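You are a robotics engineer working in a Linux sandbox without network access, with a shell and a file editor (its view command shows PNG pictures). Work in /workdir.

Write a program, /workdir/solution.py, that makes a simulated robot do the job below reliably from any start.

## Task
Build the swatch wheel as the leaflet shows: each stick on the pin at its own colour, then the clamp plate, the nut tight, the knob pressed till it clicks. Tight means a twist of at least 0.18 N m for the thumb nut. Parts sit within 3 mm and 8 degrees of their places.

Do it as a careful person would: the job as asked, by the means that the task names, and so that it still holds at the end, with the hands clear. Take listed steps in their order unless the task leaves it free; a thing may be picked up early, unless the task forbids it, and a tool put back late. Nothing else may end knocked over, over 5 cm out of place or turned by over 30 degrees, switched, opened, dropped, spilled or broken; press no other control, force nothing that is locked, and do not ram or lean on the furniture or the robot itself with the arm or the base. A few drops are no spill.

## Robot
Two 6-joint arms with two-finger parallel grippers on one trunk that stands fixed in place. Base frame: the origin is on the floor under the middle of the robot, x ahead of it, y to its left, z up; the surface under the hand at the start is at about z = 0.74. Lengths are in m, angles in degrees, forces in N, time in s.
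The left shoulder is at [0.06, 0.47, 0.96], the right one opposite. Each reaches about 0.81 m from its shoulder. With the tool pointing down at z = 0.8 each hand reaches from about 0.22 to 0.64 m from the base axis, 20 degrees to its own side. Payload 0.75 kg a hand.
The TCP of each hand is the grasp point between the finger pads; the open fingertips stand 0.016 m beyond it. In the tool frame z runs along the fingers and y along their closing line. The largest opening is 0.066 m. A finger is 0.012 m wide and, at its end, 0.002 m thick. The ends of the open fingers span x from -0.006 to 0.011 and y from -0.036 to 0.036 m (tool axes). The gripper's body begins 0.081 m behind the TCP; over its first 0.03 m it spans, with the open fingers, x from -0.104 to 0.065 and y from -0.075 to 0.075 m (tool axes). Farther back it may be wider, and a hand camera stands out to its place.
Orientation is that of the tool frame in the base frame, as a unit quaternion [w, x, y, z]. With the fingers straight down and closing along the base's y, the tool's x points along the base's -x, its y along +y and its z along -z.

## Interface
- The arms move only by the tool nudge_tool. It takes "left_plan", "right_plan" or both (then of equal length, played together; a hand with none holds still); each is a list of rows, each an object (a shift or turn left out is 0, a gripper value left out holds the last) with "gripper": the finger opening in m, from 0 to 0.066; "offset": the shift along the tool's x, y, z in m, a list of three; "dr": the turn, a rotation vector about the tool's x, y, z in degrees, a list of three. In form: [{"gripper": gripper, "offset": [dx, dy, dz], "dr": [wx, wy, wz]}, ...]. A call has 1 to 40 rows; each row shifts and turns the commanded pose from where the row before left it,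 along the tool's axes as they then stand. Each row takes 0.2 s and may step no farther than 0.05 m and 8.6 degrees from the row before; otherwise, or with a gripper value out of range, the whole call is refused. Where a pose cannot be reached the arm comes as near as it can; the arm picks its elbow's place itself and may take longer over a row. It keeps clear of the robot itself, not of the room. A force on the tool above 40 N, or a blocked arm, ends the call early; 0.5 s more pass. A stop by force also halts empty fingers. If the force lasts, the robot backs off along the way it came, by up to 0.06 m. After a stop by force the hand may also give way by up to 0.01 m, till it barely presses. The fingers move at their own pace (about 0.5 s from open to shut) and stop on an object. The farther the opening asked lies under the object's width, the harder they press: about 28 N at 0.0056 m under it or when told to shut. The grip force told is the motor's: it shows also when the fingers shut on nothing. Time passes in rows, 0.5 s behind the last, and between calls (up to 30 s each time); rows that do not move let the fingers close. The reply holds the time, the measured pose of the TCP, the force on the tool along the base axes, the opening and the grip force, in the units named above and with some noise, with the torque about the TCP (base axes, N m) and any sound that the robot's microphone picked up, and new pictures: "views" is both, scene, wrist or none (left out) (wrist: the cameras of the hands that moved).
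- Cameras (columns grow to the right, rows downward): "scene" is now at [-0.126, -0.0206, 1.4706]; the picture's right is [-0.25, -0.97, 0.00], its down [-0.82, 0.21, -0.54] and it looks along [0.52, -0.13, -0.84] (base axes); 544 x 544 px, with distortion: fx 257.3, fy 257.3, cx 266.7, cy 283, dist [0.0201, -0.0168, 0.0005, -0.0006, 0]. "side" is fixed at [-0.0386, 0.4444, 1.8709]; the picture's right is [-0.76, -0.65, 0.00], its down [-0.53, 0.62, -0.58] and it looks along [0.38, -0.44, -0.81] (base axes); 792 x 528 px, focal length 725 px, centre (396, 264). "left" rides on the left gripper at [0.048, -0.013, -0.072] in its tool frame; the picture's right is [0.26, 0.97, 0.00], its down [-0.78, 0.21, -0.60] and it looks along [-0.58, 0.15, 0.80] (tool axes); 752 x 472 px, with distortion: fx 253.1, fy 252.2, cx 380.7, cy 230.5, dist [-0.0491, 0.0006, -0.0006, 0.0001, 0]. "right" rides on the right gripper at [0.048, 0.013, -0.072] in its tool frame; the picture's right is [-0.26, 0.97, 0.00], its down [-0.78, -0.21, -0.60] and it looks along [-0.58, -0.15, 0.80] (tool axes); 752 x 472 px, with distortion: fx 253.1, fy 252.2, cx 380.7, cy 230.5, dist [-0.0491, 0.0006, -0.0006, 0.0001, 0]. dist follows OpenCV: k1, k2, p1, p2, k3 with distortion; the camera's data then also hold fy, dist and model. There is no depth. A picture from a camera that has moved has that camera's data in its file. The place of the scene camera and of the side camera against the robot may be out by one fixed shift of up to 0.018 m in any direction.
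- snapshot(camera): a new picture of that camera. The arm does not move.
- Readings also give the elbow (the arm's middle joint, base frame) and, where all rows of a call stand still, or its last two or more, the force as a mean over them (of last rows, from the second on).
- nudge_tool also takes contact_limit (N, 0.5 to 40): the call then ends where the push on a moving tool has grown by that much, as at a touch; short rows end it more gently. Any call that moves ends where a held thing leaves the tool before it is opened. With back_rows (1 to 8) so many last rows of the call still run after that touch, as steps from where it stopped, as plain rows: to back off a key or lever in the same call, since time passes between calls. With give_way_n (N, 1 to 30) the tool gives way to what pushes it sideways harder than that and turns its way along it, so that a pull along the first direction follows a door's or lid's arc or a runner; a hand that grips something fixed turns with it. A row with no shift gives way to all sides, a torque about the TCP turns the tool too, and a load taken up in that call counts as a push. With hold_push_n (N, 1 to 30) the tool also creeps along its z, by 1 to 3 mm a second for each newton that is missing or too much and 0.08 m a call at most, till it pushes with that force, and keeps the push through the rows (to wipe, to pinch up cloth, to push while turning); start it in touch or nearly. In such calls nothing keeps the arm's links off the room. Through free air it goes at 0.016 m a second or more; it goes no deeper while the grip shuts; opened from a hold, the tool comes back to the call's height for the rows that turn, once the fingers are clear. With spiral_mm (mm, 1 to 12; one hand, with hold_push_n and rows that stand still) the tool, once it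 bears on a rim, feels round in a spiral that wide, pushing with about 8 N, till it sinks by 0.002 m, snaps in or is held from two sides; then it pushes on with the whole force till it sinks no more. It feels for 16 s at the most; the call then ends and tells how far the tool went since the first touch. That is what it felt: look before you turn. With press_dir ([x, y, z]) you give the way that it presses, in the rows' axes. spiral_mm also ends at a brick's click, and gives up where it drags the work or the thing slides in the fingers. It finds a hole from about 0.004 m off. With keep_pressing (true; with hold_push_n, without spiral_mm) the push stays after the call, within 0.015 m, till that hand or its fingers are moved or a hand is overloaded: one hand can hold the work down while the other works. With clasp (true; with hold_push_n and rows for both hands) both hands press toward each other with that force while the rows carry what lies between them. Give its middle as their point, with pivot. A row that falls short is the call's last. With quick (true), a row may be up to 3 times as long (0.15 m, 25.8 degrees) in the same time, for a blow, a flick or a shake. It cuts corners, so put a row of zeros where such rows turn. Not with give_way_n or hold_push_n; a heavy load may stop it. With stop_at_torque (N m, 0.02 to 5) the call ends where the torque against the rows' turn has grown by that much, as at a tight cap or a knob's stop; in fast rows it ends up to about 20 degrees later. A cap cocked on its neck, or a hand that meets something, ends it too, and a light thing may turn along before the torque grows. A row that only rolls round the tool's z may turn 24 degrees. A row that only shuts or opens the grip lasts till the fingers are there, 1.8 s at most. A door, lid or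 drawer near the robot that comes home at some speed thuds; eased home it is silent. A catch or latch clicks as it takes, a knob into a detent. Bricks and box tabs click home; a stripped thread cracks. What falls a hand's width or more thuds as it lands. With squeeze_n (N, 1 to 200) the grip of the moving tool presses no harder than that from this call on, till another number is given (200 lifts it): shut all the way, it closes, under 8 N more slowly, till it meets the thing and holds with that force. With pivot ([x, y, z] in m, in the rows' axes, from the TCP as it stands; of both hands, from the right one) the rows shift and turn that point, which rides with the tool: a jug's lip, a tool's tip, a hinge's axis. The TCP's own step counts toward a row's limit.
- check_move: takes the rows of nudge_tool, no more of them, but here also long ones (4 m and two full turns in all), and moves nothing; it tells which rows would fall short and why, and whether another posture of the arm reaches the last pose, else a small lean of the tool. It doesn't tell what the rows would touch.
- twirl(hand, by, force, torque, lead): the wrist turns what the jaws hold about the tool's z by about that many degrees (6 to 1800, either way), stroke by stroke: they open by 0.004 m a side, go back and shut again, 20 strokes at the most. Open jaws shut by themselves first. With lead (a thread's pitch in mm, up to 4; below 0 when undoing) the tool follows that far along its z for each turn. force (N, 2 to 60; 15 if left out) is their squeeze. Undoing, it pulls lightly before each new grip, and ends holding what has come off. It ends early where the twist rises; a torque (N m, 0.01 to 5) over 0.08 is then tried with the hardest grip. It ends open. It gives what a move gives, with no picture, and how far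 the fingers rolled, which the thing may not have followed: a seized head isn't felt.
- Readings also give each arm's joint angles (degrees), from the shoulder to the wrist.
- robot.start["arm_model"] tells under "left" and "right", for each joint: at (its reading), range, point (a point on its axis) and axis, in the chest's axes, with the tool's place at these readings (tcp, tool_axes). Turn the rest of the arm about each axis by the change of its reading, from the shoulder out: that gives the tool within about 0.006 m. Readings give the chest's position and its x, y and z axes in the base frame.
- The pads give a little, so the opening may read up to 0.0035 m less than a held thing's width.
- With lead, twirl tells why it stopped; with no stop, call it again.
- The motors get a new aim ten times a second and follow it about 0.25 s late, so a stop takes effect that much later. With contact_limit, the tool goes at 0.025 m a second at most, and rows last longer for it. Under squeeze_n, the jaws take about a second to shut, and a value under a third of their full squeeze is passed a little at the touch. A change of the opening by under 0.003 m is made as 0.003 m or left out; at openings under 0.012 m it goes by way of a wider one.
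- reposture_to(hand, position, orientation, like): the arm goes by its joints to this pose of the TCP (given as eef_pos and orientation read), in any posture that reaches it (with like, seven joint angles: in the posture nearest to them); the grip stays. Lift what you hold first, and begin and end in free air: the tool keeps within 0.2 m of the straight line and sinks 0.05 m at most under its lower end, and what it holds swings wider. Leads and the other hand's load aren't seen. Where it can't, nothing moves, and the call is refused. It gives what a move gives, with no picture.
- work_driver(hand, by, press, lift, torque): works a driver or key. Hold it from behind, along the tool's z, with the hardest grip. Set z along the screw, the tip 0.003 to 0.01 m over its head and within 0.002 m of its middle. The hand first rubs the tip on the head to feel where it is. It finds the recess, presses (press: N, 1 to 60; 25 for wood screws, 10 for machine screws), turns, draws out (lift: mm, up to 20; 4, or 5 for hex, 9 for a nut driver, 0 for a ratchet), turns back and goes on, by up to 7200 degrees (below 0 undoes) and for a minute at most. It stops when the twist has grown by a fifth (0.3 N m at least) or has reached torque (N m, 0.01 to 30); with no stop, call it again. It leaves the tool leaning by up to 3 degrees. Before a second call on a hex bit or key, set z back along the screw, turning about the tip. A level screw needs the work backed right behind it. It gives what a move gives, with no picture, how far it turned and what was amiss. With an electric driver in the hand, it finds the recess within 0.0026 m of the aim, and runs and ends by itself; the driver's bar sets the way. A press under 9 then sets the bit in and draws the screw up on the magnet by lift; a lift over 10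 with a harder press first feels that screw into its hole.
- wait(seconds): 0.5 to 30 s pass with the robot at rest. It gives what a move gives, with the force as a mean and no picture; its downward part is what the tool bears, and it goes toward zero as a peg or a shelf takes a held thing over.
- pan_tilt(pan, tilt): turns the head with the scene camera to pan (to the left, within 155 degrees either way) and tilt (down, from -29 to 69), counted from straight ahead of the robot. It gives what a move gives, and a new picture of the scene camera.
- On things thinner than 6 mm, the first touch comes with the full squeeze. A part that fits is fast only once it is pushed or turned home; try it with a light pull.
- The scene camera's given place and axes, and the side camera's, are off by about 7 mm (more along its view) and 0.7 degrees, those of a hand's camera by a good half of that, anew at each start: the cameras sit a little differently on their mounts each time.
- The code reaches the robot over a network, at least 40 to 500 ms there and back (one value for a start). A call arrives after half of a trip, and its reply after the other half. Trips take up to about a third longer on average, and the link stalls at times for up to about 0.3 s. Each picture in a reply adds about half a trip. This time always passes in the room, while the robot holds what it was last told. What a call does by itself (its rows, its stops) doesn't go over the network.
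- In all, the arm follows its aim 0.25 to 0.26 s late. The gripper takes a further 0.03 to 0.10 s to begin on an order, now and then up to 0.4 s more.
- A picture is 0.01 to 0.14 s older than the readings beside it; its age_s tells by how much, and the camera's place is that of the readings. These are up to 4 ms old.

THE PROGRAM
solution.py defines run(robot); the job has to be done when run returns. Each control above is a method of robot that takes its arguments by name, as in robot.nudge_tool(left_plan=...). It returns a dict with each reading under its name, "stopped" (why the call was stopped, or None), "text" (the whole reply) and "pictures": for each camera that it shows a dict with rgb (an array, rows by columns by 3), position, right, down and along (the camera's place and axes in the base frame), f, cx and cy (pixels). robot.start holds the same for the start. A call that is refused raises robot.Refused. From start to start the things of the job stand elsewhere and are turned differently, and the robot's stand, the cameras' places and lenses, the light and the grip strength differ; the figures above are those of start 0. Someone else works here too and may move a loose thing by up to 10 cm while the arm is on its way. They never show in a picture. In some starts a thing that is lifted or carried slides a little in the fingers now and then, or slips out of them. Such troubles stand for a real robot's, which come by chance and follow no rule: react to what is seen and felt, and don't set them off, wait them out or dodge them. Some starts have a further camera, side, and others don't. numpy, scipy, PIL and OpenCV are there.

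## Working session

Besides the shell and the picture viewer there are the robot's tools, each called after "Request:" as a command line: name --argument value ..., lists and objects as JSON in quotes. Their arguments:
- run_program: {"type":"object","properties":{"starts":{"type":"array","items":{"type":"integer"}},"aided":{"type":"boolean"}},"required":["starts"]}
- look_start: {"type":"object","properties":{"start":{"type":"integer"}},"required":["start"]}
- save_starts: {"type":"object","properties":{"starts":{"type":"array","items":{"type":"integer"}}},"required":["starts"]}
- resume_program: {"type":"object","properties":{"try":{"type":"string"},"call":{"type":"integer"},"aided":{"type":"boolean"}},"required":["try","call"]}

Start 0 reads:
clock: 0.0
left_eef_pos: [0.3543, 0.0051, 0.9679]
left_orientation: [-0.004, 0.0, 1.0, 0.006]
left_force: [-0.4, 0.2, -0.6]
left_ft_torque: [-0.01, 0.0, -0.01]
left_finger_gap: 0.066
left_grasp_force: 0.0
left_joint angles: [57.7, 45.5, 0.0, 36.9, 0.0, 98.5, 57.6]
left_elbow: [0.197, 0.254, 1.1282]
right_eef_pos: [0.4009, -0.3242, 1.0259]
right_orientation: [-0.005, -0.001, 1.0, -0.002]
right_force: [-0.1, 0.7, 1.1]
right_ft_torque: [0.0, 0.01, -0.03]
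right_finger_gap: 0.066
right_grasp_force: 0.0
right_joint angles: [23.1, 2.9, 0.0, 93.0, 0.1, 84.7, 23.0]
right_elbow: [0.129, -0.4411, 1.2571]
chest position: [0.0, 0.0001, 0.96]
chest axes: [[1.0, 0.0, 0.0], [0.0, 1.0, 0.0], [0.0, 0.0, 1.0]]
head pan, tilt: [-14.3, 57.5]
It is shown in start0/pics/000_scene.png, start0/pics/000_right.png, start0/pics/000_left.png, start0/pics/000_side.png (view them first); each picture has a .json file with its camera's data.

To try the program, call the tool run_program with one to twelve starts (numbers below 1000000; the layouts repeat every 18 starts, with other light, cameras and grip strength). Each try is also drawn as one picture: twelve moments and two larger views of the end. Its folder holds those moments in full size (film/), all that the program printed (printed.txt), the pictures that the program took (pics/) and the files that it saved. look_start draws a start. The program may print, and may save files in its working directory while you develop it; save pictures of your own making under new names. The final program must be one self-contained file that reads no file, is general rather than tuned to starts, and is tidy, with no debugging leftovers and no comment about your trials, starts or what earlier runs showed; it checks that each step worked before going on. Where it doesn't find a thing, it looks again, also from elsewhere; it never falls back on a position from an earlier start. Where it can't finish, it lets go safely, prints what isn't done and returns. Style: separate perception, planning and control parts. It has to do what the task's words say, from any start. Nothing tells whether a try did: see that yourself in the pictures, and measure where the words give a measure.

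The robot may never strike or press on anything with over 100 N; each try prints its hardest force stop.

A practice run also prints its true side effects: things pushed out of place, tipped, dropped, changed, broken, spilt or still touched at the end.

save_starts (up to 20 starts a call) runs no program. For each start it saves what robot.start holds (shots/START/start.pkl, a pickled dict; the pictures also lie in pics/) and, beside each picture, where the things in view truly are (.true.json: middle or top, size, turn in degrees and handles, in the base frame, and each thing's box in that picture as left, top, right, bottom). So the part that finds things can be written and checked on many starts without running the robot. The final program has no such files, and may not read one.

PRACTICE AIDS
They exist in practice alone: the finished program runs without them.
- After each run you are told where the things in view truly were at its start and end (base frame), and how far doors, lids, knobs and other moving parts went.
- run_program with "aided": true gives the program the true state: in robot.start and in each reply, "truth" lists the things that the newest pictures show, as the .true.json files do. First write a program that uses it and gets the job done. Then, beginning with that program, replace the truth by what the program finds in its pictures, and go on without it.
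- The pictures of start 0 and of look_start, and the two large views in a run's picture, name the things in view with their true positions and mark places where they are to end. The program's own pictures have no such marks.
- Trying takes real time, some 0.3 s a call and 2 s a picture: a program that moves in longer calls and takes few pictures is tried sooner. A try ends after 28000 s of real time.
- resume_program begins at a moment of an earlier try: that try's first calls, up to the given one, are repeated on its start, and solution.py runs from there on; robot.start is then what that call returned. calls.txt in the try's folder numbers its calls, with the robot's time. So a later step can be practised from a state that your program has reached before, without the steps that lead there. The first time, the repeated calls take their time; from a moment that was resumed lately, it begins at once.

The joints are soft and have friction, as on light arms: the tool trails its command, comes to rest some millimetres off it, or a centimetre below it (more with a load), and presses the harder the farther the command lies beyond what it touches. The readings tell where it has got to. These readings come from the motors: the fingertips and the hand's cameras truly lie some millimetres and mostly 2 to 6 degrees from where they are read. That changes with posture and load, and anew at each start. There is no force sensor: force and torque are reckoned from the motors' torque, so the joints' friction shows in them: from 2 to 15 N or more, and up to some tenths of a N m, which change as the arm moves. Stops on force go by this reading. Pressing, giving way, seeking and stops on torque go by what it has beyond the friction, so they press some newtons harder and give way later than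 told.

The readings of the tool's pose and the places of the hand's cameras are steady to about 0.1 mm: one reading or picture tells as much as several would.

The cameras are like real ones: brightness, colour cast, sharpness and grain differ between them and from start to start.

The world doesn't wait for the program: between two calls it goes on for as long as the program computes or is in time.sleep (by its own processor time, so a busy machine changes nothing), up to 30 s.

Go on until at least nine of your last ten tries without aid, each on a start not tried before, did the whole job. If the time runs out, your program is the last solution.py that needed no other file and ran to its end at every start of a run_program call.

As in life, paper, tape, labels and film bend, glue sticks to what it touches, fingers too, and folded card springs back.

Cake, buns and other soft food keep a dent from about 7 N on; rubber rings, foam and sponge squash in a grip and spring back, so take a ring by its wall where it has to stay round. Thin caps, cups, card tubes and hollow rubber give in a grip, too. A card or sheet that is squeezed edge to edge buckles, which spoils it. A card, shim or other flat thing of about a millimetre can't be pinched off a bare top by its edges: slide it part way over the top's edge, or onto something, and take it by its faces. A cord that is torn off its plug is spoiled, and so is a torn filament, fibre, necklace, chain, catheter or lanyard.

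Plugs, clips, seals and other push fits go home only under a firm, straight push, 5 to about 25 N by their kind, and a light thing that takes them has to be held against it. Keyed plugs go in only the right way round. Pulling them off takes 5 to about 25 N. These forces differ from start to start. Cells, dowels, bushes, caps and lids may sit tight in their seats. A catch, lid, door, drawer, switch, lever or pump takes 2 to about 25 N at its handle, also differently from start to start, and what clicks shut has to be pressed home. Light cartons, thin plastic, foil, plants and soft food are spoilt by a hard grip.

```bash
cd /workdir; ls -laR . | head -50; cat start0/pics/*.json; nproc; free -g; python3 -V; pip list 2>/dev/null
```

```text
.:
total 16
drwxr-xr-x  4 agent agent 4096 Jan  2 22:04 .
drwxr-xr-x 22 root  root  4096 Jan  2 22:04 ..
drwxr-xr-x  2 agent agent 4096 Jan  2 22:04 pics
drwxr-xr-x  3 agent agent 4096 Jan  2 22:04 start0

./pics:
total 8
drwxr-xr-x 2 agent agent 4096 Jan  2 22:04 .
drwxr-xr-x 4 agent agent 4096 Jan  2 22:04 ..

./start0:
total 12
drwxr-xr-x 3 agent agent 4096 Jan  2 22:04 .
drwxr-xr-x 4 agent agent 4096 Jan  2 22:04 ..
drwxr-xr-x 2 agent agent 4096 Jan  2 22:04 pics

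./start0/pics:
total 2156
drwxr-xr-x 2 agent agent   4096 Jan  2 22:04 .
drwxr-xr-x 3 agent agent   4096 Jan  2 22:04 ..
-rw-r--r-- 1 agent agent    278 Jan  1  1970 000_left.json
-rw-r--r-- 1 agent agent 504134 Jan  1  1970 000_left.png
-rw-r--r-- 1 agent agent    279 Jan  1  1970 000_right.json
-rw-r--r-- 1 agent agent 505459 Jan  1  1970 000_right.png
-rw-r--r-- 1 agent agent    275 Jan  1  1970 000_scene.json
-rw-r--r-- 1 agent agent 478800 Jan  1  1970 000_scene.png
-rw-r--r-- 1 agent agent    199 Jan  1  1970 000_side.json
-rw-r--r-- 1 agent agent 686324 Jan  1  1970 000_side.png
{"position": [0.3059, -0.0092, 1.0404], "right": [-0.2547, 0.9669, 0.0151], "down": [0.7794, 0.1961, 0.5951], "along": [0.5724, 0.1633, -0.8036], "f": 253.1, "cx": 380.7, "cy": 230.5, "fy": 252.2, "dist": [-0.0491, 0.0006, -0.0006, 0.0001, 0], "model": "radial", "age_s": 0.039}{"position": [0.3542, -0.3117, 1.0979], "right": [0.255, 0.9669, -0.0041], "down": [0.7809, -0.2034, 0.5906], "along": [0.5702, -0.1537, -0.8069], "f": 253.1, "cx": 380.7, "cy": 230.5, "fy": 252.2, "dist": [-0.0491, 0.0006, -0.0006, 0.0001, 0], "model": "radial", "age_s": 0.042}{"position": [-0.126, -0.0206, 1.4706], "right": [-0.247, -0.969, 0.0], "down": [-0.8169, 0.2082, -0.538], "along": [0.5213, -0.1329, -0.843], "f": 257.3, "cx": 266.7, "cy": 283.0, "fy": 257.3, "dist": [0.0201, -0.0168, 0.0005, -0.0006, 0], "model": "radial", "age_s": 0.047}{"position": [-0.0386, 0.4444, 1.8709], "right": [-0.7598, -0.6501, 0.0], "down": [-0.528, 0.6171, -0.5834], "along": [0.3793, -0.4433, -0.8122], "f": 725.3, "cx": 396.0, "cy": 264.0, "age_s": 0.093}2
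               total        used        free      shared  buff/cache   available
Mem:               3           0           3           0           0           3
Swap:              0           0           0
Python 3.13.15
```

View /workdir/start0/pics/000_scene.png

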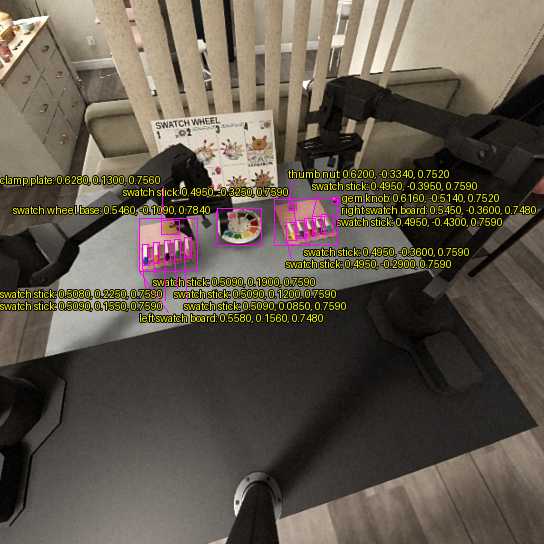

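View /workdir/start0/pics/000_right.png

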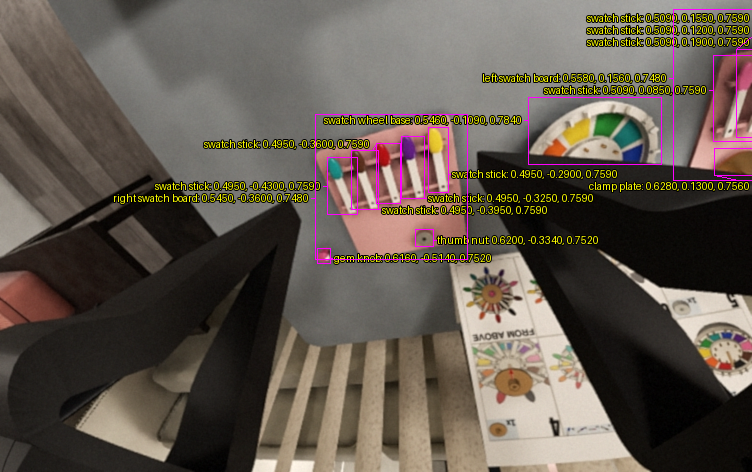

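View /workdir/start0/pics/000_left.png

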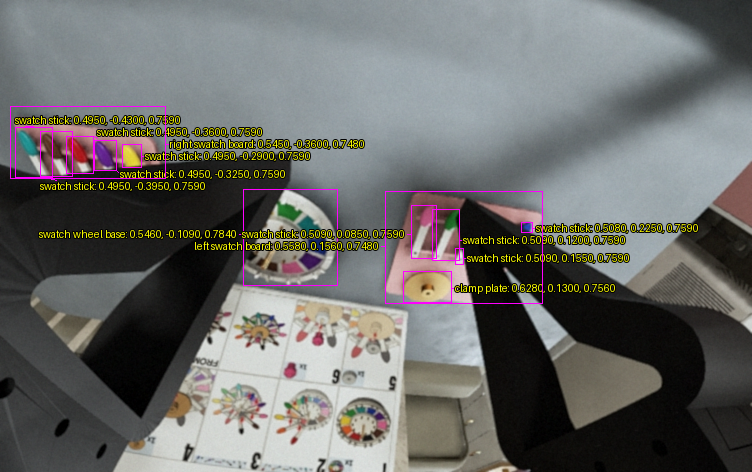

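View /workdir/start0/pics/000_side.png

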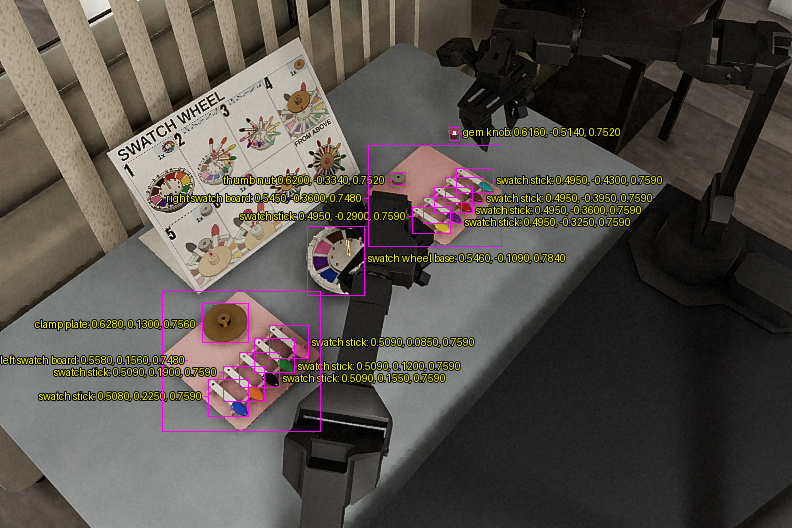

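Request:
save_starts --starts '[0,1,2,3,4,5,6,7,8,9,10,11,12,13,14,15,16,17]'

```text
shots/0: start.pkl, pics/000_scene.true.json, pics/000_right.true.json, pics/000_left.true.json, pics/000_side.true.json
shots/1: start.pkl, pics/000_scene.true.json, pics/000_right.true.json, pics/000_left.true.json, pics/000_side.true.json
shots/2: start.pkl, pics/000_scene.true.json, pics/000_right.true.json, pics/000_left.true.json, pics/000_side.true.json
shots/3: start.pkl, pics/000_scene.true.json, pics/000_right.true.json, pics/000_left.true.json, pics/000_side.true.json
shots/4: start.pkl, pics/000_scene.true.json, pics/000_right.true.json, pics/000_left.true.json, pics/000_side.true.json
shots/5: start.pkl, pics/000_scene.true.json, pics/000_right.true.json, pics/000_left.true.json, pics/000_side.true.json
shots/6: start.pkl, pics/000_scene.true.json, pics/000_right.true.json, pics/000_left.true.json, pics/000_side.true.json
shots/7: start.pkl, pics/000_scene.true.json, pics/000_right.true.json, pics/000_left.true.json, pics/000_side.true.json
shots/8: start.pkl, pics/000_scene.true.json, pics/000_right.true.json, pics/000_left.true.json, pics/000_side.true.json
shots/9: start.pkl, pics/000_scene.true.json, pics/000_right.true.json, pics/000_left.true.json, pics/000_side.true.json
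shots/10: start.pkl, pics/000_scene.true.json, pics/000_right.true.json, pics/000_left.true.json, pics/000_side.true.json
shots/11: start.pkl, pics/000_scene.true.json, pics/000_right.true.json, pics/000_left.true.json, pics/000_side.true.json
shots/12: start.pkl, pics/000_scene.true.json, pics/000_right.true.json, pics/000_left.true.json, pics/000_side.true.json
shots/13: start.pkl, pics/000_scene.true.json, pics/000_right.true.json, pics/000_left.true.json, pics/000_side.true.json
shots/14: start.pkl, pics/000_scene.true.json, pics/000_right.true.json, pics/000_left.true.json, pics/000_side.true.json
shots/15: start.pkl, pics/000_scene.true.json, pics/000_right.true.json, pics/000_left.true.json, pics/000_side.true.json
shots/16: start.pkl, pics/000_scene.true.json, pics/000_right.true.json, pics/000_left.true.json, pics/000_side.true.json
shots/17: start.pkl, pics/000_scene.true.json, pics/000_right.true.json, pics/000_left.true.json, pics/000_side.true.json
```

```bash
cd /workdir; python3 -c "
import cv2, numpy, scipy, PIL; print(cv2.__version__, numpy.__version__, scipy.__version__, PIL.__version__)"; python3 -c "import matplotlib" ; python3 -c "import numba"; python3 -c "import skimage"; which gcc g++
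```

```text
4.12.0 2.3.5 1.16.1 12.3.0Traceback (most recent call last):
  File "<string>", line 1, in <module>
    import matplotlib
ModuleNotFoundError: No module named 'matplotlib'
Traceback (most recent call last):
  File "<string>", line 1, in <module>
    import numba
ModuleNotFoundError: No module named 'numba'
Traceback (most recent call last):
  File "<string>", line 1, in <module>
    import skimage
ModuleNotFoundError: No module named 'skimage'
which: no gcc in (/usr/local/sbin:/usr/local/bin:/usr/sbin:/usr/bin:/sbin:/bin)
which: no g++ in (/usr/local/sbin:/usr/local/bin:/usr/sbin:/usr/bin:/sbin:/bin)
```

```bash
cd /workdir; ls shots/0 shots/0/pics; python3 -c "
import json,pickle
print(json.dumps(json.load(open('shots/0/pics/000_scene.true.json')),indent=None))
s=pickle.load(open('shots/0/start.pkl','rb'))
for k,v in s.items():
    if k=='pictures':
        for c,p in v.items(): print(c,{a:(b if a!='rgb' else b.shape) for a,b in p.items()})
    else: print(k,v)
"
```

```text
shots/0:
pics
start.pkl

shots/0/pics:
000_left.json
000_left.png
000_left.true.json
000_right.json
000_right.png
000_right.true.json
000_scene.json
000_scene.png
000_scene.true.json
000_side.json
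000_side.png
000_side.true.json
{"time_s": 0.0, "things": [{"name": "swatch wheel base", "centre": [0.546, -0.109, 0.784], "size": [0.158, 0.158, 0.089], "yaw": 180.0, "tilt": 0, "foot_top_z": [0.74, 0.829], "box": [217, 208, 261, 245]}, {"name": "swatch stick", "centre": [0.495, -0.36, 0.759], "size": [0.091, 0.018, 0.006], "yaw": -180.0, "tilt": 0, "foot_top_z": [0.756, 0.762], "box": [304, 218, 315, 236]}, {"name": "swatch stick", "centre": [0.509, 0.19, 0.759], "size": [0.091, 0.018, 0.006], "yaw": -180.0, "tilt": 0, "foot_top_z": [0.756, 0.762], "box": [153, 242, 159, 263]}, {"name": "swatch stick", "centre": [0.495, -0.29, 0.759], "size": [0.091, 0.018, 0.006], "yaw": -180.0, "tilt": 0, "foot_top_z": [0.756, 0.762], "box": [286, 222, 296, 240]}, {"name": "swatch stick", "centre": [0.509, 0.12, 0.759], "size": [0.091, 0.018, 0.006], "yaw": -180.0, "tilt": 0, "foot_top_z": [0.756, 0.762], "box": [174, 239, 180, 259]}, {"name": "swatch stick", "centre": [0.495, -0.43, 0.759], "size": [0.091, 0.018, 0.006], "yaw": -180.0, "tilt": 0, "foot_top_z": [0.756, 0.762], "box": [321, 214, 333, 232]}, {"name": "swatch stick", "centre": [0.508, 0.225, 0.759], "size": [0.091, 0.018, 0.006], "yaw": -180.0, "tilt": 0, "foot_top_z": [0.756, 0.762], "box": [142, 244, 148, 265]}, {"name": "swatch stick", "centre": [0.495, -0.325, 0.759], "size": [0.091, 0.018, 0.006], "yaw": -180.0, "tilt": 0, "foot_top_z": [0.756, 0.762], "box": [295, 220, 306, 238]}, {"name": "swatch stick", "centre": [0.509, 0.085, 0.759], "size": [0.091, 0.018, 0.006], "yaw": -180.0, "tilt": 0, "foot_top_z": [0.756, 0.762], "box": [184, 237, 191, 257]}, {"name": "swatch stick", "centre": [0.495, -0.395, 0.759], "size": [0.091, 0.018, 0.006], "yaw": -180.0, "tilt": 0, "foot_top_z": [0.756, 0.762], "box": [312, 216,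 324, 234]}, {"name": "swatch stick", "centre": [0.509, 0.155, 0.759], "size": [0.091, 0.018, 0.006], "yaw": -180.0, "tilt": 0, "foot_top_z": [0.756, 0.762], "box": [164, 240, 170, 261]}, {"name": "clamp plate", "centre": [0.628, 0.13, 0.756], "size": [0.08, 0.08, 0.02], "yaw": -112.0, "tilt": 0, "foot_top_z": [0.746, 0.765], "box": [161, 220, 179, 234]}, {"name": "thumb nut", "centre": [0.62, -0.334, 0.752], "size": [0.029, 0.029, 0.012], "yaw": 38.0, "tilt": 0, "foot_top_z": [0.746, 0.758], "box": [288, 203, 296, 210]}, {"name": "gem knob", "centre": [0.616, -0.514, 0.752], "size": [0.024, 0.024, 0.024], "yaw": -162.0, "tilt": 0, "foot_top_z": [0.74, 0.764], "box": [332, 197, 338, 203]}, {"name": "right swatch board", "centre": [0.545, -0.36, 0.748], "size": [0.19, 0.21, 0.016], "yaw": -90.0, "tilt": 0, "foot_top_z": [0.74, 0.756], "box": [274, 199, 337, 245]}, {"name": "left swatch board", "centre": [0.558, 0.156, 0.748], "size": [0.19, 0.21, 0.016], "yaw": -90.0, "tilt": 0, "foot_top_z": [0.74, 0.756], "box": [139, 218, 197, 271]}]}
stopped None
text clock: 0.0
left_eef_pos: [0.3543, 0.0051, 0.9679]
left_orientation: [-0.004, 0.0, 1.0, 0.006]
left_force: [-0.4, 0.2, -0.6]
left_ft_torque: [-0.01, 0.0, -0.01]
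left_finger_gap: 0.066
left_grasp_force: 0.0
left_joint angles: [57.7, 45.5, 0.0, 36.9, 0.0, 98.5, 57.6]
left_elbow: [0.197, 0.254, 1.1282]
right_eef_pos: [0.4009, -0.3242, 1.0259]
right_orientation: [-0.005, -0.001, 1.0, -0.002]
right_force: [-0.1, 0.7, 1.1]
right_ft_torque: [0.0, 0.01, -0.03]
right_finger_gap: 0.066
right_grasp_force: 0.0
right_joint angles: [23.1, 2.9, 0.0, 93.0, 0.1, 84.7, 23.0]
right_elbow: [0.129, -0.4411, 1.2571]
chest position: [0.0, 0.0001, 0.96]
chest axes: [[1.0, 0.0, 0.0], [0.0, 1.0, 0.0], [0.0, 0.0, 1.0]]
head pan, tilt: [-14.3, 57.5]
clock 0.0
left_eef_pos [0.3543, 0.0051, 0.9679]
left_orientation [-0.004, 0.0, 1.0, 0.006]
left_force [-0.4, 0.2, -0.6]
left_ft_torque [-0.01, 0.0, -0.01]
left_finger_gap 0.066
left_grasp_force 0.0
left_joint angles [57.7, 45.5, 0.0, 36.9, 0.0, 98.5, 57.6]
left_elbow [0.197, 0.254, 1.1282]
right_eef_pos [0.4009, -0.3242, 1.0259]
right_orientation [-0.005, -0.001, 1.0, -0.002]
right_force [-0.1, 0.7, 1.1]
right_ft_torque [0.0, 0.01, -0.03]
right_finger_gap 0.066
right_grasp_force 0.0
right_joint angles [23.1, 2.9, 0.0, 93.0, 0.1, 84.7, 23.0]
right_elbow [0.129, -0.4411, 1.2571]
chest position [0.0, 0.0001, 0.96]
chest axes [[1.0, 0.0, 0.0], [0.0, 1.0, 0.0], [0.0, 0.0, 1.0]]
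head pan, tilt [-14.3, 57.5]
scene {'position': array([-0.126 , -0.0206,  1.4706]), 'right': array([-0.247, -0.969,  0.   ]), 'down': array([-0.8169,  0.2082, -0.538 ]), 'along': array([ 0.5213, -0.1329, -0.843 ]), 'f': 257.3, 'cx': 266.7, 'cy': 283.0, 'fy': 257.3, 'dist': array([ 0.0201, -0.0168,  0.0005, -0.0006,  0.    ]), 'model': 'radial', 'age_s': 0.047, 'rgb': (544, 544, 3)}
right {'position': array([ 0.3542, -0.3117,  1.0979]), 'right': array([ 0.255 ,  0.9669, -0.0041]), 'down': array([ 0.7809, -0.2034,  0.5906]), 'along': array([ 0.5702, -0.1537, -0.8069]), 'f': 253.1, 'cx': 380.7, 'cy': 230.5, 'fy': 252.2, 'dist': array([-0.0491,  0.0006, -0.0006,  0.0001,  0.    ]), 'model': 'radial', 'age_s': 0.042, 'rgb': (472, 752, 3)}
left {'position': array([ 0.3059, -0.0092,  1.0404]), 'right': array([-0.2547,  0.9669,  0.0151]), 'down': array([0.7794, 0.1961, 0.5951]), 'along': array([ 0.5724,  0.1633, -0.8036]), 'f': 253.1, 'cx': 380.7, 'cy': 230.5, 'fy': 252.2, 'dist': array([-0.0491,  0.0006, -0.0006,  0.0001,  0.    ]), 'model': 'radial', 'age_s': 0.039, 'rgb': (472, 752, 3)}
side {'position': array([-0.0386,  0.4444,  1.8709]), 'right': array([-0.7598, -0.6501,  0.    ]), 'down': array([-0.528 ,  0.6171, -0.5834]), 'along': array([ 0.3793, -0.4433, -0.8122]), 'f': 725.3, 'cx': 396.0, 'cy': 264.0, 'age_s': 0.093, 'rgb': (528, 792, 3)}
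arm_model {'left': {'at': [57.67, 45.47, 0.0, 36.93, 0.03, 98.45, 57.6], 'range': [[-175.0, 175.0], [-104.0, 70.0], [0.0, 0.0], [2.0, 178.0], [-175.0, 175.0], [-105.0, 126.0], [-175.0, 175.0]], 'point': [[0.06, 0.47, -0.0481], [0.06, 0.47, 0.0], [0.06, 0.47, 0.0], [0.1967, 0.254, 0.1679], [0.3027, 0.0865, 0.1944], [0.3557, 0.0027, 0.2076], [0.3549, 0.004, 0.1029]], 'axis': [[0.0, 0.0, -1.0], [0.845, 0.5348, 0.0], [0.0, 0.0, 0.0], [0.845, 0.5348, 0.0], [-0.5301, 0.8375, -0.1323], [0.845, 0.5348, -0.0005], [0.0083, -0.0122, 0.9999]], 'slides': [False, False, False, False, False, False, False], 'tcp': [0.3542, 0.0052, 0.0079], 'tool_axes': [[-1.0, 0.0004, 0.0075], [0.0005, 0.9999, 0.0122], [-0.0075, 0.0122, -0.9999]]}, 'right': {'at': [23.12, 2.9, 0.0, 93.04, 0.05, 84.72, 22.96], 'range': [[-175.0, 175.0], [-104.0, 70.0], [0.0, 0.0], [2.0, 178.0], [-175.0, 175.0], [-105.0, 126.0], [-175.0, 175.0]], 'point': [[0.06, -0.47, -0.048], [0.06, -0.47, 0.0], [0.06, -0.47, 0.0], [0.1286, -0.4407, 0.2966], [0.3116, -0.3626, 0.2759], [0.4031, -0.3235, 0.2656], [0.4019, -0.3239, 0.1609]], 'axis': [[0.0, 0.0, 1.0], [-0.3927, 0.9197, 0.0], [0.0, 0.0, 0.0], [-0.3927, 0.9197, 0.0], [0.9148, 0.3906, -0.1034], [-0.3926, 0.9197, 0.0009], [-0.0108, -0.0036, -0.9999]], 'slides': [False, False, False, False, False, False, False], 'tcp': [0.401, -0.3242, 0.0659], 'tool_axes': [[-0.9999, -0.0018, 0.01], [-0.0019, 1.0, -0.0036], [-0.01, -0.0036, -0.9999]]}}
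```

```bash
cd /workdir; python3 -c "
import json,pickle,glob
for i in range(18):
    s=pickle.load(open(f'shots/{i}/start.pkl','rb'))
    print('START',i,list(s['pictures']),s['left_eef_pos'],s['right_eef_pos'],s['head pan, tilt'],s['chest position'],s['pictures']['scene']['position'],s['pictures']['scene']['f'],s['pictures']['left']['f'],s['pictures']['left']['rgb'].shape, s['arm_model']['left']['point'][1])
    th={}
    for f in glob.glob(f'shots/{i}/pics/*.true.json'):
        for t in json.load(open(f))['things']:
            th[(t['name'],tuple(t['centre']))]=t
    for k in sorted(th):
        t=th[k]
        if t['name']!='swatch stick': print('    ',t['name'],t['centre'],t['size'],t['yaw'],t['foot_top_z'])
    print('     sticks',[(t['centre'][0],t['centre'][1],t['yaw']) for k,t in sorted(th.items(),key=lambda x:x[0][1][1]) if t['name']=='swatch stick'], {tuple(t['size']) for t in th.values() if t['name']=='swatch stick'})
"
```

```text
START 0 ['scene', 'right', 'left', 'side'] [0.3543, 0.0051, 0.9679] [0.4009, -0.3242, 1.0259] [-14.3, 57.5] [0.0, 0.0001, 0.96] [-0.126  -0.0206  1.4706] 257.3 253.1 (472, 752, 3) [0.06, 0.47, 0.0]
     clamp plate [0.628, 0.13, 0.756] [0.08, 0.08, 0.02] -112.0 [0.746, 0.765]
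     gem knob [0.616, -0.514, 0.752] [0.024, 0.024, 0.024] -162.0 [0.74, 0.764]
     left swatch board [0.558, 0.156, 0.748] [0.19, 0.21, 0.016] -90.0 [0.74, 0.756]
     right swatch board [0.545, -0.36, 0.748] [0.19, 0.21, 0.016] -90.0 [0.74, 0.756]
     swatch wheel base [0.546, -0.109, 0.784] [0.158, 0.158, 0.089] 180.0 [0.74, 0.829]
     thumb nut [0.62, -0.334, 0.752] [0.029, 0.029, 0.012] 38.0 [0.746, 0.758]
     sticks [(0.495, -0.43, -180.0), (0.495, -0.395, -180.0), (0.495, -0.36, -180.0), (0.495, -0.325, -180.0), (0.495, -0.29, -180.0), (0.509, 0.085, -180.0), (0.509, 0.12, -180.0), (0.509, 0.155, -180.0), (0.509, 0.19, -180.0), (0.508, 0.225, -180.0)] {(0.091, 0.018, 0.006)}
START 1 ['scene', 'right', 'left', 'side'] [0.3817, 0.171, 0.9691] [0.3547, -0.2206, 1.0507] [-3.6, 40.9] [0.0001, 0.0, 0.9602] [-0.1031 -0.0065  1.4977] 246.2 253.1 (472, 752, 3) [0.06, 0.47, 0.0]
     clamp plate [0.627, 0.237, 0.756] [0.08, 0.08, 0.02] -85.0 [0.746, 0.765]
     gem knob [0.59, -0.322, 0.758] [0.024, 0.024, 0.024] 81.0 [0.746, 0.77]
     left swatch board [0.549, 0.267, 0.748] [0.19, 0.21, 0.016] -86.0 [0.74, 0.756]
     right swatch board [0.55, -0.26, 0.748] [0.19, 0.21, 0.016] -86.0 [0.74, 0.756]
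     swatch wheel base [0.586, 0.042, 0.784] [0.158, 0.158, 0.089] 93.0 [0.74, 0.829]
     thumb nut [0.623, -0.181, 0.752] [0.029, 0.029, 0.012] 0.0 [0.746, 0.758]
     sticks [(0.505, -0.333, -176.0), (0.503, -0.298, -176.0), (0.501, -0.264, -176.0), (0.499, -0.229, -176.0), (0.497, -0.194, -176.0), (0.505, 0.194, -176.0), (0.502, 0.228, -176.0), (0.5, 0.263, -176.0), (0.497, 0.298, -176.0), (0.495, 0.333, -176.0)] {(0.091, 0.018, 0.006)}
START 2 ['scene', 'right', 'left', 'side'] [0.3927, 0.144, 0.9685] [0.3174, -0.1571, 1.0617] [11.7, 52.8] [-0.0, 0.0, 0.96] [-0.1188  0.0182  1.4775] 257.2 253.1 (472, 752, 3) [0.06, 0.47, 0.0]
     clamp plate [0.619, 0.384, 0.756] [0.08, 0.08, 0.02] 109.0 [0.746, 0.765]
     gem knob [0.598, -0.282, 0.758] [0.024, 0.024, 0.024] -59.0 [0.746, 0.77]
     left swatch board [0.569, 0.347, 0.748] [0.19, 0.21, 0.016] -78.0 [0.74, 0.756]
     right swatch board [0.571, -0.211, 0.748] [0.19, 0.21, 0.016] -94.0 [0.74, 0.756]
     swatch wheel base [0.567, 0.048, 0.784] [0.158, 0.158, 0.089] -90.0 [0.74, 0.829]
     thumb nut [0.622, -0.131, 0.752] [0.029, 0.029, 0.012] -138.0 [0.746, 0.758]
     sticks [(0.517, -0.278, 176.0), (0.519, -0.243, 176.0), (0.521, -0.208, 176.0), (0.523, -0.173, 176.0), (0.526, -0.138, 176.0), (0.535, 0.268, -168.0), (0.528, 0.303, -168.0), (0.52, 0.337, -168.0), (0.513, 0.371, -168.0), (0.506, 0.405, -168.0)] {(0.091, 0.018, 0.006)}
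START 3 ['scene', 'right', 'left', 'side'] [0.2845, 0.0587, 1.0584] [0.2624, -0.1218, 1.0879] [-7.8, 43.8] [0.0001, 0.0002, 0.9599] [-0.1067 -0.0138  1.4927] 259.6 253.1 (472, 752, 3) [0.06, 0.47, 0.0]
     clamp plate [0.627, 0.213, 0.756] [0.08, 0.08, 0.02] 150.0 [0.746, 0.765]
     gem knob [0.534, -0.435, 0.752] [0.024, 0.024, 0.024] -95.0 [0.74, 0.764]
     swatch wheel base [0.575, -0.033, 0.784] [0.158, 0.158, 0.089] -161.0 [0.74, 0.829]
     thumb nut [0.625, -0.202, 0.752] [0.029, 0.029, 0.012] 57.0 [0.746, 0.758]
     sticks [(0.495, -0.33, -180.0), (0.495, -0.295, -180.0), (0.495, -0.26, -180.0), (0.495, -0.225, -180.0), (0.495, -0.19, -180.0), (0.496, 0.19, -180.0), (0.496, 0.225, -180.0), (0.496, 0.26, -180.0), (0.496, 0.295, -180.0), (0.496, 0.33, -180.0)] {(0.091, 0.018, 0.006)}
START 4 ['scene', 'right', 'left', 'side'] [0.3383, 0.1056, 1.0053] [0.3082, -0.1751, 1.0841] [-0.4, 45.9] [-0.0001, 0.0001, 0.9601] [-1.082e-01 -6.000e-04  1.489e+00] 263.3 253.1 (472, 752, 3) [0.06, 0.47, 0.0]
     clamp plate [0.627, 0.232, 0.756] [0.08, 0.08, 0.02] 88.0 [0.746, 0.765]
     gem knob [0.576, -0.41, 0.752] [0.024, 0.024, 0.024] -26.0 [0.74, 0.764]
     left swatch board [0.545, 0.26, 0.748] [0.19, 0.21, 0.016] -90.0 [0.74, 0.756]
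     right swatch board [0.557, -0.256, 0.748] [0.19, 0.21, 0.016] -89.0 [0.74, 0.756]
     swatch wheel base [0.57, -0.015, 0.784] [0.158, 0.158, 0.089] -88.0 [0.74, 0.829]
     thumb nut [0.62, -0.188, 0.752] [0.029, 0.029, 0.012] -152.0 [0.746, 0.758]
     sticks [(0.509, -0.326, -179.0), (0.508, -0.291, -179.0), (0.508, -0.256, -179.0), (0.507, -0.221, -179.0), (0.507, -0.186, -179.0), (0.496, 0.19, 180.0), (0.496, 0.225, 180.0), (0.496, 0.26, 180.0), (0.496, 0.295, 180.0), (0.496, 0.33, 180.0)] {(0.091, 0.018, 0.006)}
START 5 ['scene', 'right', 'left', 'side'] [0.3302, 0.1269, 1.0072] [0.3138, -0.1655, 1.0925] [-1.2, 46.3] [0.0, -0.0, 0.9599] [-0.1087 -0.0019  1.4883] 290.3 253.1 (472, 752, 3) [0.06, 0.47, 0.0]
     clamp plate [0.605, 0.268, 0.756] [0.08, 0.08, 0.02] -87.0 [0.746, 0.765]
     gem knob [0.553, -0.406, 0.752] [0.024, 0.024, 0.024] 64.0 [0.74, 0.764]
     left swatch board [0.55, 0.265, 0.748] [0.19, 0.21, 0.016] -87.0 [0.74, 0.756]
     right swatch board [0.545, -0.26, 0.748] [0.19, 0.21, 0.016] -90.0 [0.74, 0.756]
     swatch wheel base [0.574, 0.028, 0.784] [0.158, 0.158, 0.089] 126.0 [0.74, 0.829]
     thumb nut [0.6, -0.22, 0.752] [0.029, 0.029, 0.012] -90.0 [0.746, 0.758]
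     sticks [(0.495, -0.33, 180.0), (0.495, -0.295, 180.0), (0.495, -0.26, 180.0), (0.495, -0.225, 180.0), (0.495, -0.19, 180.0), (0.505, 0.192, -177.0), (0.503, 0.227, -177.0), (0.501, 0.262, -177.0), (0.499, 0.297, -177.0), (0.497, 0.332, -177.0)] {(0.091, 0.018, 0.006)}
START 6 ['scene', 'right', 'left', 'side'] [0.3488, 0.0607, 0.9971] [0.3084, -0.1742, 1.0699] [-2.4, 52.2] [-0.0, 0.0, 0.9601] [-0.1161 -0.0038  1.4786] 255.5 253.1 (472, 752, 3) [0.06, 0.47, 0.0]
     clamp plate [0.6, 0.243, 0.756] [0.08, 0.08, 0.02] -70.0 [0.746, 0.765]
     gem knob [0.525, -0.45, 0.752] [0.024, 0.024, 0.024] -110.0 [0.74, 0.764]
     left swatch board [0.548, 0.224, 0.748] [0.19, 0.21, 0.016] -70.0 [0.74, 0.756]
     right swatch board [0.545, -0.31, 0.748] [0.19, 0.21, 0.016] -90.0 [0.74, 0.756]
     swatch wheel base [0.572, -0.036, 0.784] [0.158, 0.158, 0.089] 63.0 [0.74, 0.829]
     thumb nut [0.6, -0.27, 0.752] [0.029, 0.029, 0.012] -90.0 [0.746, 0.758]
     sticks [(0.495, -0.38, 180.0), (0.495, -0.345, 180.0), (0.495, -0.31, 180.0), (0.495, -0.275, 180.0), (0.495, -0.24, 180.0), (0.526, 0.141, -160.0), (0.514, 0.174, -160.0), (0.502, 0.207, -160.0), (0.49, 0.24, -160.0), (0.478, 0.273, -160.0)] {(0.091, 0.018, 0.006)}
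START 7 ['scene', 'right', 'left', 'side'] [0.3443, 0.084, 0.969] [0.3562, -0.2194, 1.059] [-4.4, 51.6] [-0.0001, 0.0002, 0.9599] [-0.1156 -0.0069  1.4795] 300.4 253.1 (472, 752, 3) [0.06, 0.47, 0.0]
     clamp plate [0.615, 0.214, 0.756] [0.08, 0.08, 0.02] -86.0 [0.746, 0.765]
     gem knob [0.587, -0.477, 0.752] [0.024, 0.024, 0.024] 93.0 [0.74, 0.764]
     left swatch board [0.56, 0.21, 0.748] [0.19, 0.21, 0.016] -86.0 [0.74, 0.756]
     right swatch board [0.542, -0.32, 0.748] [0.19, 0.21, 0.016] -91.0 [0.74, 0.756]
     swatch wheel base [0.57, -0.005, 0.784] [0.158, 0.158, 0.089] 98.0 [0.74, 0.829]
     thumb nut [0.621, -0.269, 0.752] [0.029, 0.029, 0.012] 138.0 [0.746, 0.758]
     sticks [(0.491, -0.389, 179.0), (0.492, -0.354, 179.0), (0.492, -0.319, 179.0), (0.493, -0.284, 179.0), (0.493, -0.249, 179.0), (0.516, 0.137, -176.0), (0.513, 0.171, -176.0), (0.51, 0.206, -176.0), (0.508, 0.241, -176.0), (0.505, 0.276, -176.0)] {(0.091, 0.018, 0.006)}
START 8 ['scene', 'right', 'left', 'side'] [0.3454, 0.0793, 0.994] [0.3738, -0.261, 1.0586] [0.8, 40.6] [0.0, 0.0001, 0.9599] [-0.1025  0.0015  1.4984] 296.3 253.1 (472, 752, 3) [0.06, 0.47, 0.0]
     clamp plate [0.61, 0.219, 0.756] [0.08, 0.08, 0.02] -176.0 [0.746, 0.765]
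     gem knob [0.6, -0.323, 0.758] [0.024, 0.024, 0.024] -94.0 [0.746, 0.77]
     left swatch board [0.545, 0.26, 0.748] [0.19, 0.21, 0.016] -90.0 [0.74, 0.756]
     right swatch board [0.566, -0.253, 0.748] [0.19, 0.21, 0.016] -85.0 [0.74, 0.756]
     swatch wheel base [0.572, -0.006, 0.784] [0.158, 0.158, 0.089] -98.0 [0.74, 0.829]
     thumb nut [0.589, -0.189, 0.752] [0.029, 0.029, 0.012] -163.0 [0.746, 0.758]
     sticks [(0.523, -0.327, -175.0), (0.52, -0.292, -175.0), (0.517, -0.257, -175.0), (0.514, -0.223, -175.0), (0.51, -0.188, -175.0), (0.496, 0.19, -180.0), (0.496, 0.225, -180.0), (0.496, 0.26, -180.0), (0.496, 0.295, -180.0), (0.496, 0.33, -180.0)] {(0.091, 0.018, 0.006)}
START 9 ['scene', 'right', 'left', 'side'] [0.3473, 0.0687, 1.0213] [0.4159, -0.352, 1.0177] [-7.8, 47.8] [0.0, 0.0, 0.9599] [-0.1114 -0.013   1.4857] 272.3 253.1 (472, 752, 3) [0.06, 0.47, 0.0]
     clamp plate [0.629, 0.152, 0.756] [0.08, 0.08, 0.02] 44.0 [0.746, 0.765]
     gem knob [0.553, -0.487, 0.752] [0.024, 0.024, 0.024] -131.0 [0.74, 0.764]
     left swatch board [0.552, 0.176, 0.748] [0.19, 0.21, 0.016] -97.0 [0.74, 0.756]
     right swatch board [0.545, -0.36, 0.748] [0.19, 0.21, 0.016] -90.0 [0.74, 0.756]
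     swatch wheel base [0.584, -0.099, 0.784] [0.158, 0.158, 0.089] 89.0 [0.74, 0.829]
     thumb nut [0.611, -0.276, 0.752] [0.029, 0.029, 0.012] 31.0 [0.746, 0.758]
     sticks [(0.495, -0.43, -180.0), (0.495, -0.395, -180.0), (0.495, -0.36, -180.0), (0.495, -0.325, -180.0), (0.495, -0.29, -180.0), (0.494, 0.112, 173.0), (0.498, 0.147, 173.0), (0.502, 0.182, 173.0), (0.506, 0.216, 173.0), (0.511, 0.251, 173.0)] {(0.091, 0.018, 0.006)}
START 10 ['scene', 'right', 'left', 'side'] [0.2756, 0.0908, 1.0582] [0.4194, -0.2118, 0.9905] [-1.6, 55.3] [0.0, 0.0002, 0.96] [-0.1205 -0.0024  1.4736] 277.0 253.1 (472, 752, 3) [0.06, 0.47, 0.0]
     clamp plate [0.617, 0.316, 0.756] [0.08, 0.08, 0.02] -95.0 [0.746, 0.765]
     gem knob [0.567, -0.355, 0.752] [0.024, 0.024, 0.024] 96.0 [0.74, 0.764]
     right swatch board [0.545, -0.21, 0.748] [0.19, 0.21, 0.016] -90.0 [0.74, 0.756]
     swatch wheel base [0.573, 0.079, 0.784] [0.158, 0.158, 0.089] -142.0 [0.74, 0.829]
     thumb nut [0.576, -0.181, 0.752] [0.029, 0.029, 0.012] 100.0 [0.746, 0.758]
     sticks [(0.495, -0.28, 180.0), (0.495, -0.245, 180.0), (0.495, -0.21, 180.0), (0.495, -0.175, 180.0), (0.495, -0.14, 180.0), (0.506, 0.256, 175.0), (0.509, 0.291, 175.0), (0.513, 0.325, 175.0), (0.516, 0.36, 175.0), (0.519, 0.395, 175.0)] {(0.091, 0.018, 0.006)}
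START 11 ['scene', 'right', 'left', 'side'] [0.3532, 0.011, 0.9672] [0.4113, -0.4061, 1.0529] [-12.5, 42.2] [-0.0001, 0.0, 0.9601] [-0.1066 -0.0222  1.4954] 255.4 253.1 (472, 752, 3) [0.06, 0.47, 0.0]
     clamp plate [0.611, 0.146, 0.756] [0.08, 0.08, 0.02] -100.0 [0.746, 0.765]
     gem knob [0.611, -0.5, 0.752] [0.024, 0.024, 0.024] -144.0 [0.74, 0.764]
     left swatch board [0.557, 0.155, 0.748] [0.19, 0.21, 0.016] -100.0 [0.74, 0.756]
     right swatch board [0.545, -0.36, 0.748] [0.19, 0.21, 0.016] -90.0 [0.74, 0.756]
     swatch wheel base [0.554, -0.09, 0.784] [0.158, 0.158, 0.089] -100.0 [0.74, 0.829]
     thumb nut [0.601, -0.299, 0.752] [0.029, 0.029, 0.012] -127.0 [0.746, 0.758]
     sticks [(0.495, -0.43, 180.0), (0.495, -0.395, 180.0), (0.495, -0.36, 180.0), (0.495, -0.325, 180.0), (0.495, -0.29, 180.0), (0.496, 0.095, 170.0), (0.502, 0.129, 170.0), (0.508, 0.164, 170.0), (0.514, 0.198, 170.0), (0.52, 0.233, 170.0)] {(0.091, 0.018, 0.006)}
START 12 ['scene', 'right', 'left', 'side'] [0.3348, 0.1159, 0.9962] [0.3147, -0.1635, 1.0944] [-2.6, 46.6] [-0.0001, 0.0002, 0.9601] [-0.1092 -0.0045  1.4878] 273.8 253.1 (472, 752, 3) [0.06, 0.47, 0.0]
     clamp plate [0.613, 0.29, 0.756] [0.08, 0.08, 0.02] 98.0 [0.746, 0.765]
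     gem knob [0.578, -0.276, 0.758] [0.024, 0.024, 0.024] 7.0 [0.746, 0.77]
     left swatch board [0.546, 0.261, 0.748] [0.19, 0.21, 0.016] -87.0 [0.74, 0.756]
     right swatch board [0.555, -0.269, 0.748] [0.19, 0.21, 0.016] -89.0 [0.74, 0.756]
     swatch wheel base [0.57, -0.039, 0.784] [0.158, 0.158, 0.089] 162.0 [0.74, 0.829]
     thumb nut [0.614, -0.207, 0.752] [0.029, 0.029, 0.012] 21.0 [0.746, 0.758]
     sticks [(0.507, -0.34, -179.0), (0.506, -0.305, -179.0), (0.506, -0.27, -179.0), (0.505, -0.235, -179.0), (0.504, -0.2, -179.0), (0.501, 0.188, -177.0), (0.499, 0.223, -177.0), (0.497, 0.258, -177.0), (0.495, 0.293, -177.0), (0.493, 0.328, -177.0)] {(0.091, 0.018, 0.006)}
START 13 ['scene', 'right', 'left', 'side'] [0.3506, 0.0523, 1.0135] [0.3492, -0.23, 1.0183] [-2.2, 54.0] [0.0, 0.0002, 0.9602] [-0.1186 -0.0033  1.4757] 261.9 253.1 (472, 752, 3) [0.06, 0.47, 0.0]
     clamp plate [0.616, 0.164, 0.756] [0.08, 0.08, 0.02] -31.0 [0.746, 0.765]
     gem knob [0.57, -0.38, 0.758] [0.024, 0.024, 0.024] 77.0 [0.746, 0.77]
     left swatch board [0.545, 0.21, 0.748] [0.19, 0.21, 0.016] -90.0 [0.74, 0.756]
     right swatch board [0.545, -0.31, 0.748] [0.19, 0.21, 0.016] -90.0 [0.74, 0.756]
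     swatch wheel base [0.577, -0.063, 0.784] [0.158, 0.158, 0.089] -27.0 [0.74, 0.829]
     thumb nut [0.588, -0.294, 0.752] [0.029, 0.029, 0.012] -175.0 [0.746, 0.758]
     sticks [(0.495, -0.38, 180.0), (0.495, -0.345, 180.0), (0.495, -0.31, 180.0), (0.495, -0.275, 180.0), (0.495, -0.24, 180.0), (0.496, 0.14, 180.0), (0.496, 0.175, 180.0), (0.496, 0.21, 180.0), (0.496, 0.245, 180.0), (0.496, 0.28, 180.0)] {(0.091, 0.018, 0.006)}
START 14 ['scene', 'right', 'left', 'side'] [0.3221, 0.1483, 1.055] [0.2788, -0.0787, 1.0699] [3.2, 33.8] [0.0, 0.0001, 0.96] [-0.0967  0.0062  1.5113] 249.3 253.1 (472, 752, 3) [0.06, 0.47, 0.0]
     clamp plate [0.627, 0.385, 0.756] [0.08, 0.08, 0.02] -27.0 [0.746, 0.765]
     gem knob [0.627, -0.295, 0.752] [0.024, 0.024, 0.024] 3.0 [0.74, 0.764]
     right swatch board [0.545, -0.16, 0.748] [0.19, 0.21, 0.016] -90.0 [0.74, 0.756]
     swatch wheel base [0.582, 0.059, 0.784] [0.158, 0.158, 0.089] -25.0 [0.74, 0.829]
     thumb nut [0.573, -0.105, 0.752] [0.029, 0.029, 0.012] -14.0 [0.746, 0.758]
     sticks [(0.495, -0.23, -180.0), (0.495, -0.195, -180.0), (0.495, -0.16, -180.0), (0.495, -0.125, -180.0), (0.495, -0.09, -180.0), (0.522, 0.299, -173.0), (0.518, 0.333, -173.0), (0.513, 0.368, -173.0), (0.509, 0.403, -173.0), (0.505, 0.438, -173.0)] {(0.091, 0.018, 0.006)}
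START 15 ['scene', 'right', 'left', 'side'] [0.3458, 0.0755, 0.9683] [0.2613, -0.127, 1.0879] [-8.1, 40.9] [0.0, -0.0002, 0.9599] [-0.1038 -0.0147  1.4979] 249.2 253.1 (472, 752, 3) [0.06, 0.47, 0.0]
     clamp plate [0.621, 0.22, 0.756] [0.08, 0.08, 0.02] 117.0 [0.746, 0.765]
     gem knob [0.578, -0.444, 0.752] [0.024, 0.024, 0.024] 170.0 [0.74, 0.764]
     left swatch board [0.545, 0.26, 0.748] [0.19, 0.21, 0.016] -90.0 [0.74, 0.756]
     swatch wheel base [0.581, -0.009, 0.784] [0.158, 0.158, 0.089] -24.0 [0.74, 0.829]
     thumb nut [0.597, -0.24, 0.752] [0.029, 0.029, 0.012] -110.0 [0.746, 0.758]
     sticks [(0.497, -0.342, 178.0), (0.498, -0.307, 178.0), (0.499, -0.272, 178.0), (0.5, -0.237, 178.0), (0.501, -0.202, 178.0), (0.496, 0.19, -180.0), (0.496, 0.225, -180.0), (0.496, 0.26, -180.0), (0.496, 0.295, -180.0), (0.496, 0.33, -180.0)] {(0.091, 0.018, 0.006)}
START 16 ['scene', 'right', 'left', 'side'] [0.3377, 0.1069, 1.0093] [0.3725, -0.1903, 1.0248] [0.8, 37.2] [-0.0002, -0.0, 0.9599] [-9.9400e-02  1.5000e-03  1.5046e+00] 275.7 253.1 (472, 752, 3) [0.06, 0.47, 0.0]
     clamp plate [0.628, 0.283, 0.756] [0.08, 0.08, 0.02] 107.0 [0.746, 0.765]
     gem knob [0.614, -0.332, 0.758] [0.024, 0.024, 0.024] -166.0 [0.746, 0.77]
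     left swatch board [0.545, 0.26, 0.748] [0.19, 0.21, 0.016] -90.0 [0.74, 0.756]
     right swatch board [0.551, -0.258, 0.748] [0.19, 0.21, 0.016] -83.0 [0.74, 0.756]
     swatch wheel base [0.565, 0.011, 0.784] [0.158, 0.158, 0.089] 22.0 [0.74, 0.829]
     thumb nut [0.601, -0.211, 0.752] [0.029, 0.029, 0.012] -83.0 [0.746, 0.758]
     sticks [(0.51, -0.333, -173.0), (0.506, -0.298, -173.0), (0.502, -0.264, -173.0), (0.498, -0.229, -173.0), (0.493, -0.194, -173.0), (0.496, 0.19, 180.0), (0.496, 0.225, 180.0), (0.496, 0.26, 180.0), (0.496, 0.295, 180.0), (0.496, 0.33, 180.0)] {(0.091, 0.018, 0.006)}
START 17 ['scene', 'right', 'left', 'side'] [0.3272, 0.1365, 1.0415] [0.3112, -0.1691, 1.0816] [-5.9, 42.8] [0.0001, 0.0, 0.9599] [-0.1053 -0.0105  1.4944] 258.8 253.1 (472, 752, 3) [0.06, 0.47, 0.0]
     clamp plate [0.616, 0.31, 0.756] [0.08, 0.08, 0.02] 82.0 [0.746, 0.765]
     gem knob [0.539, -0.438, 0.752] [0.024, 0.024, 0.024] 14.0 [0.74, 0.764]
     left swatch board [0.545, 0.294, 0.748] [0.19, 0.21, 0.016] -82.0 [0.74, 0.756]
     right swatch board [0.545, -0.259, 0.748] [0.19, 0.21, 0.016] -88.0 [0.74, 0.756]
     swatch wheel base [0.576, 0.032, 0.784] [0.158, 0.158, 0.089] 153.0 [0.74, 0.829]
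     thumb nut [0.619, -0.232, 0.752] [0.029, 0.029, 0.012] -10.0 [0.746, 0.758]
     sticks [(0.498, -0.331, -178.0), (0.497, -0.296, -178.0), (0.495, -0.261, -178.0), (0.494, -0.226, -178.0), (0.493, -0.191, -178.0), (0.505, 0.218, -172.0), (0.501, 0.253, -172.0), (0.496, 0.287, -172.0), (0.491, 0.322, -172.0), (0.486, 0.357, -172.0)] {(0.091, 0.018, 0.006)}
```

```bash
cd /workdir; mkdir -p v; python3 -c "
import cv2,numpy as np
ims=[cv2.imread(f'shots/{i}/pics/000_scene.png') for i in range(18)]
print([i.shape for i in ims])
for k in range(3):
    rows=[np.hstack([cv2.resize(x,(544,544)) for x in ims[6*k+3*r:6*k+3*r+3]]) for r in range(2)]
    cv2.imwrite(f'v/scenes{k}.png',np.vstack(rows))
im=cv2.imread('shots/0/pics/000_side.png')
cv2.imwrite('v/a.png',cv2.resize(im[30:300,100:380],None,fx=4,fy=4,interpolation=cv2.INTER_CUBIC))
"
```

```text
[(544, 544, 3), (544, 544, 3), (544, 544, 3), (544, 544, 3), (544, 544, 3), (544, 544, 3), (544, 544, 3), (544, 544, 3), (544, 544, 3), (544, 544, 3), (544, 544, 3), (544, 544, 3), (544, 544, 3), (544, 544, 3), (544, 544, 3), (544, 544, 3), (544, 544, 3), (544, 544, 3)]
```

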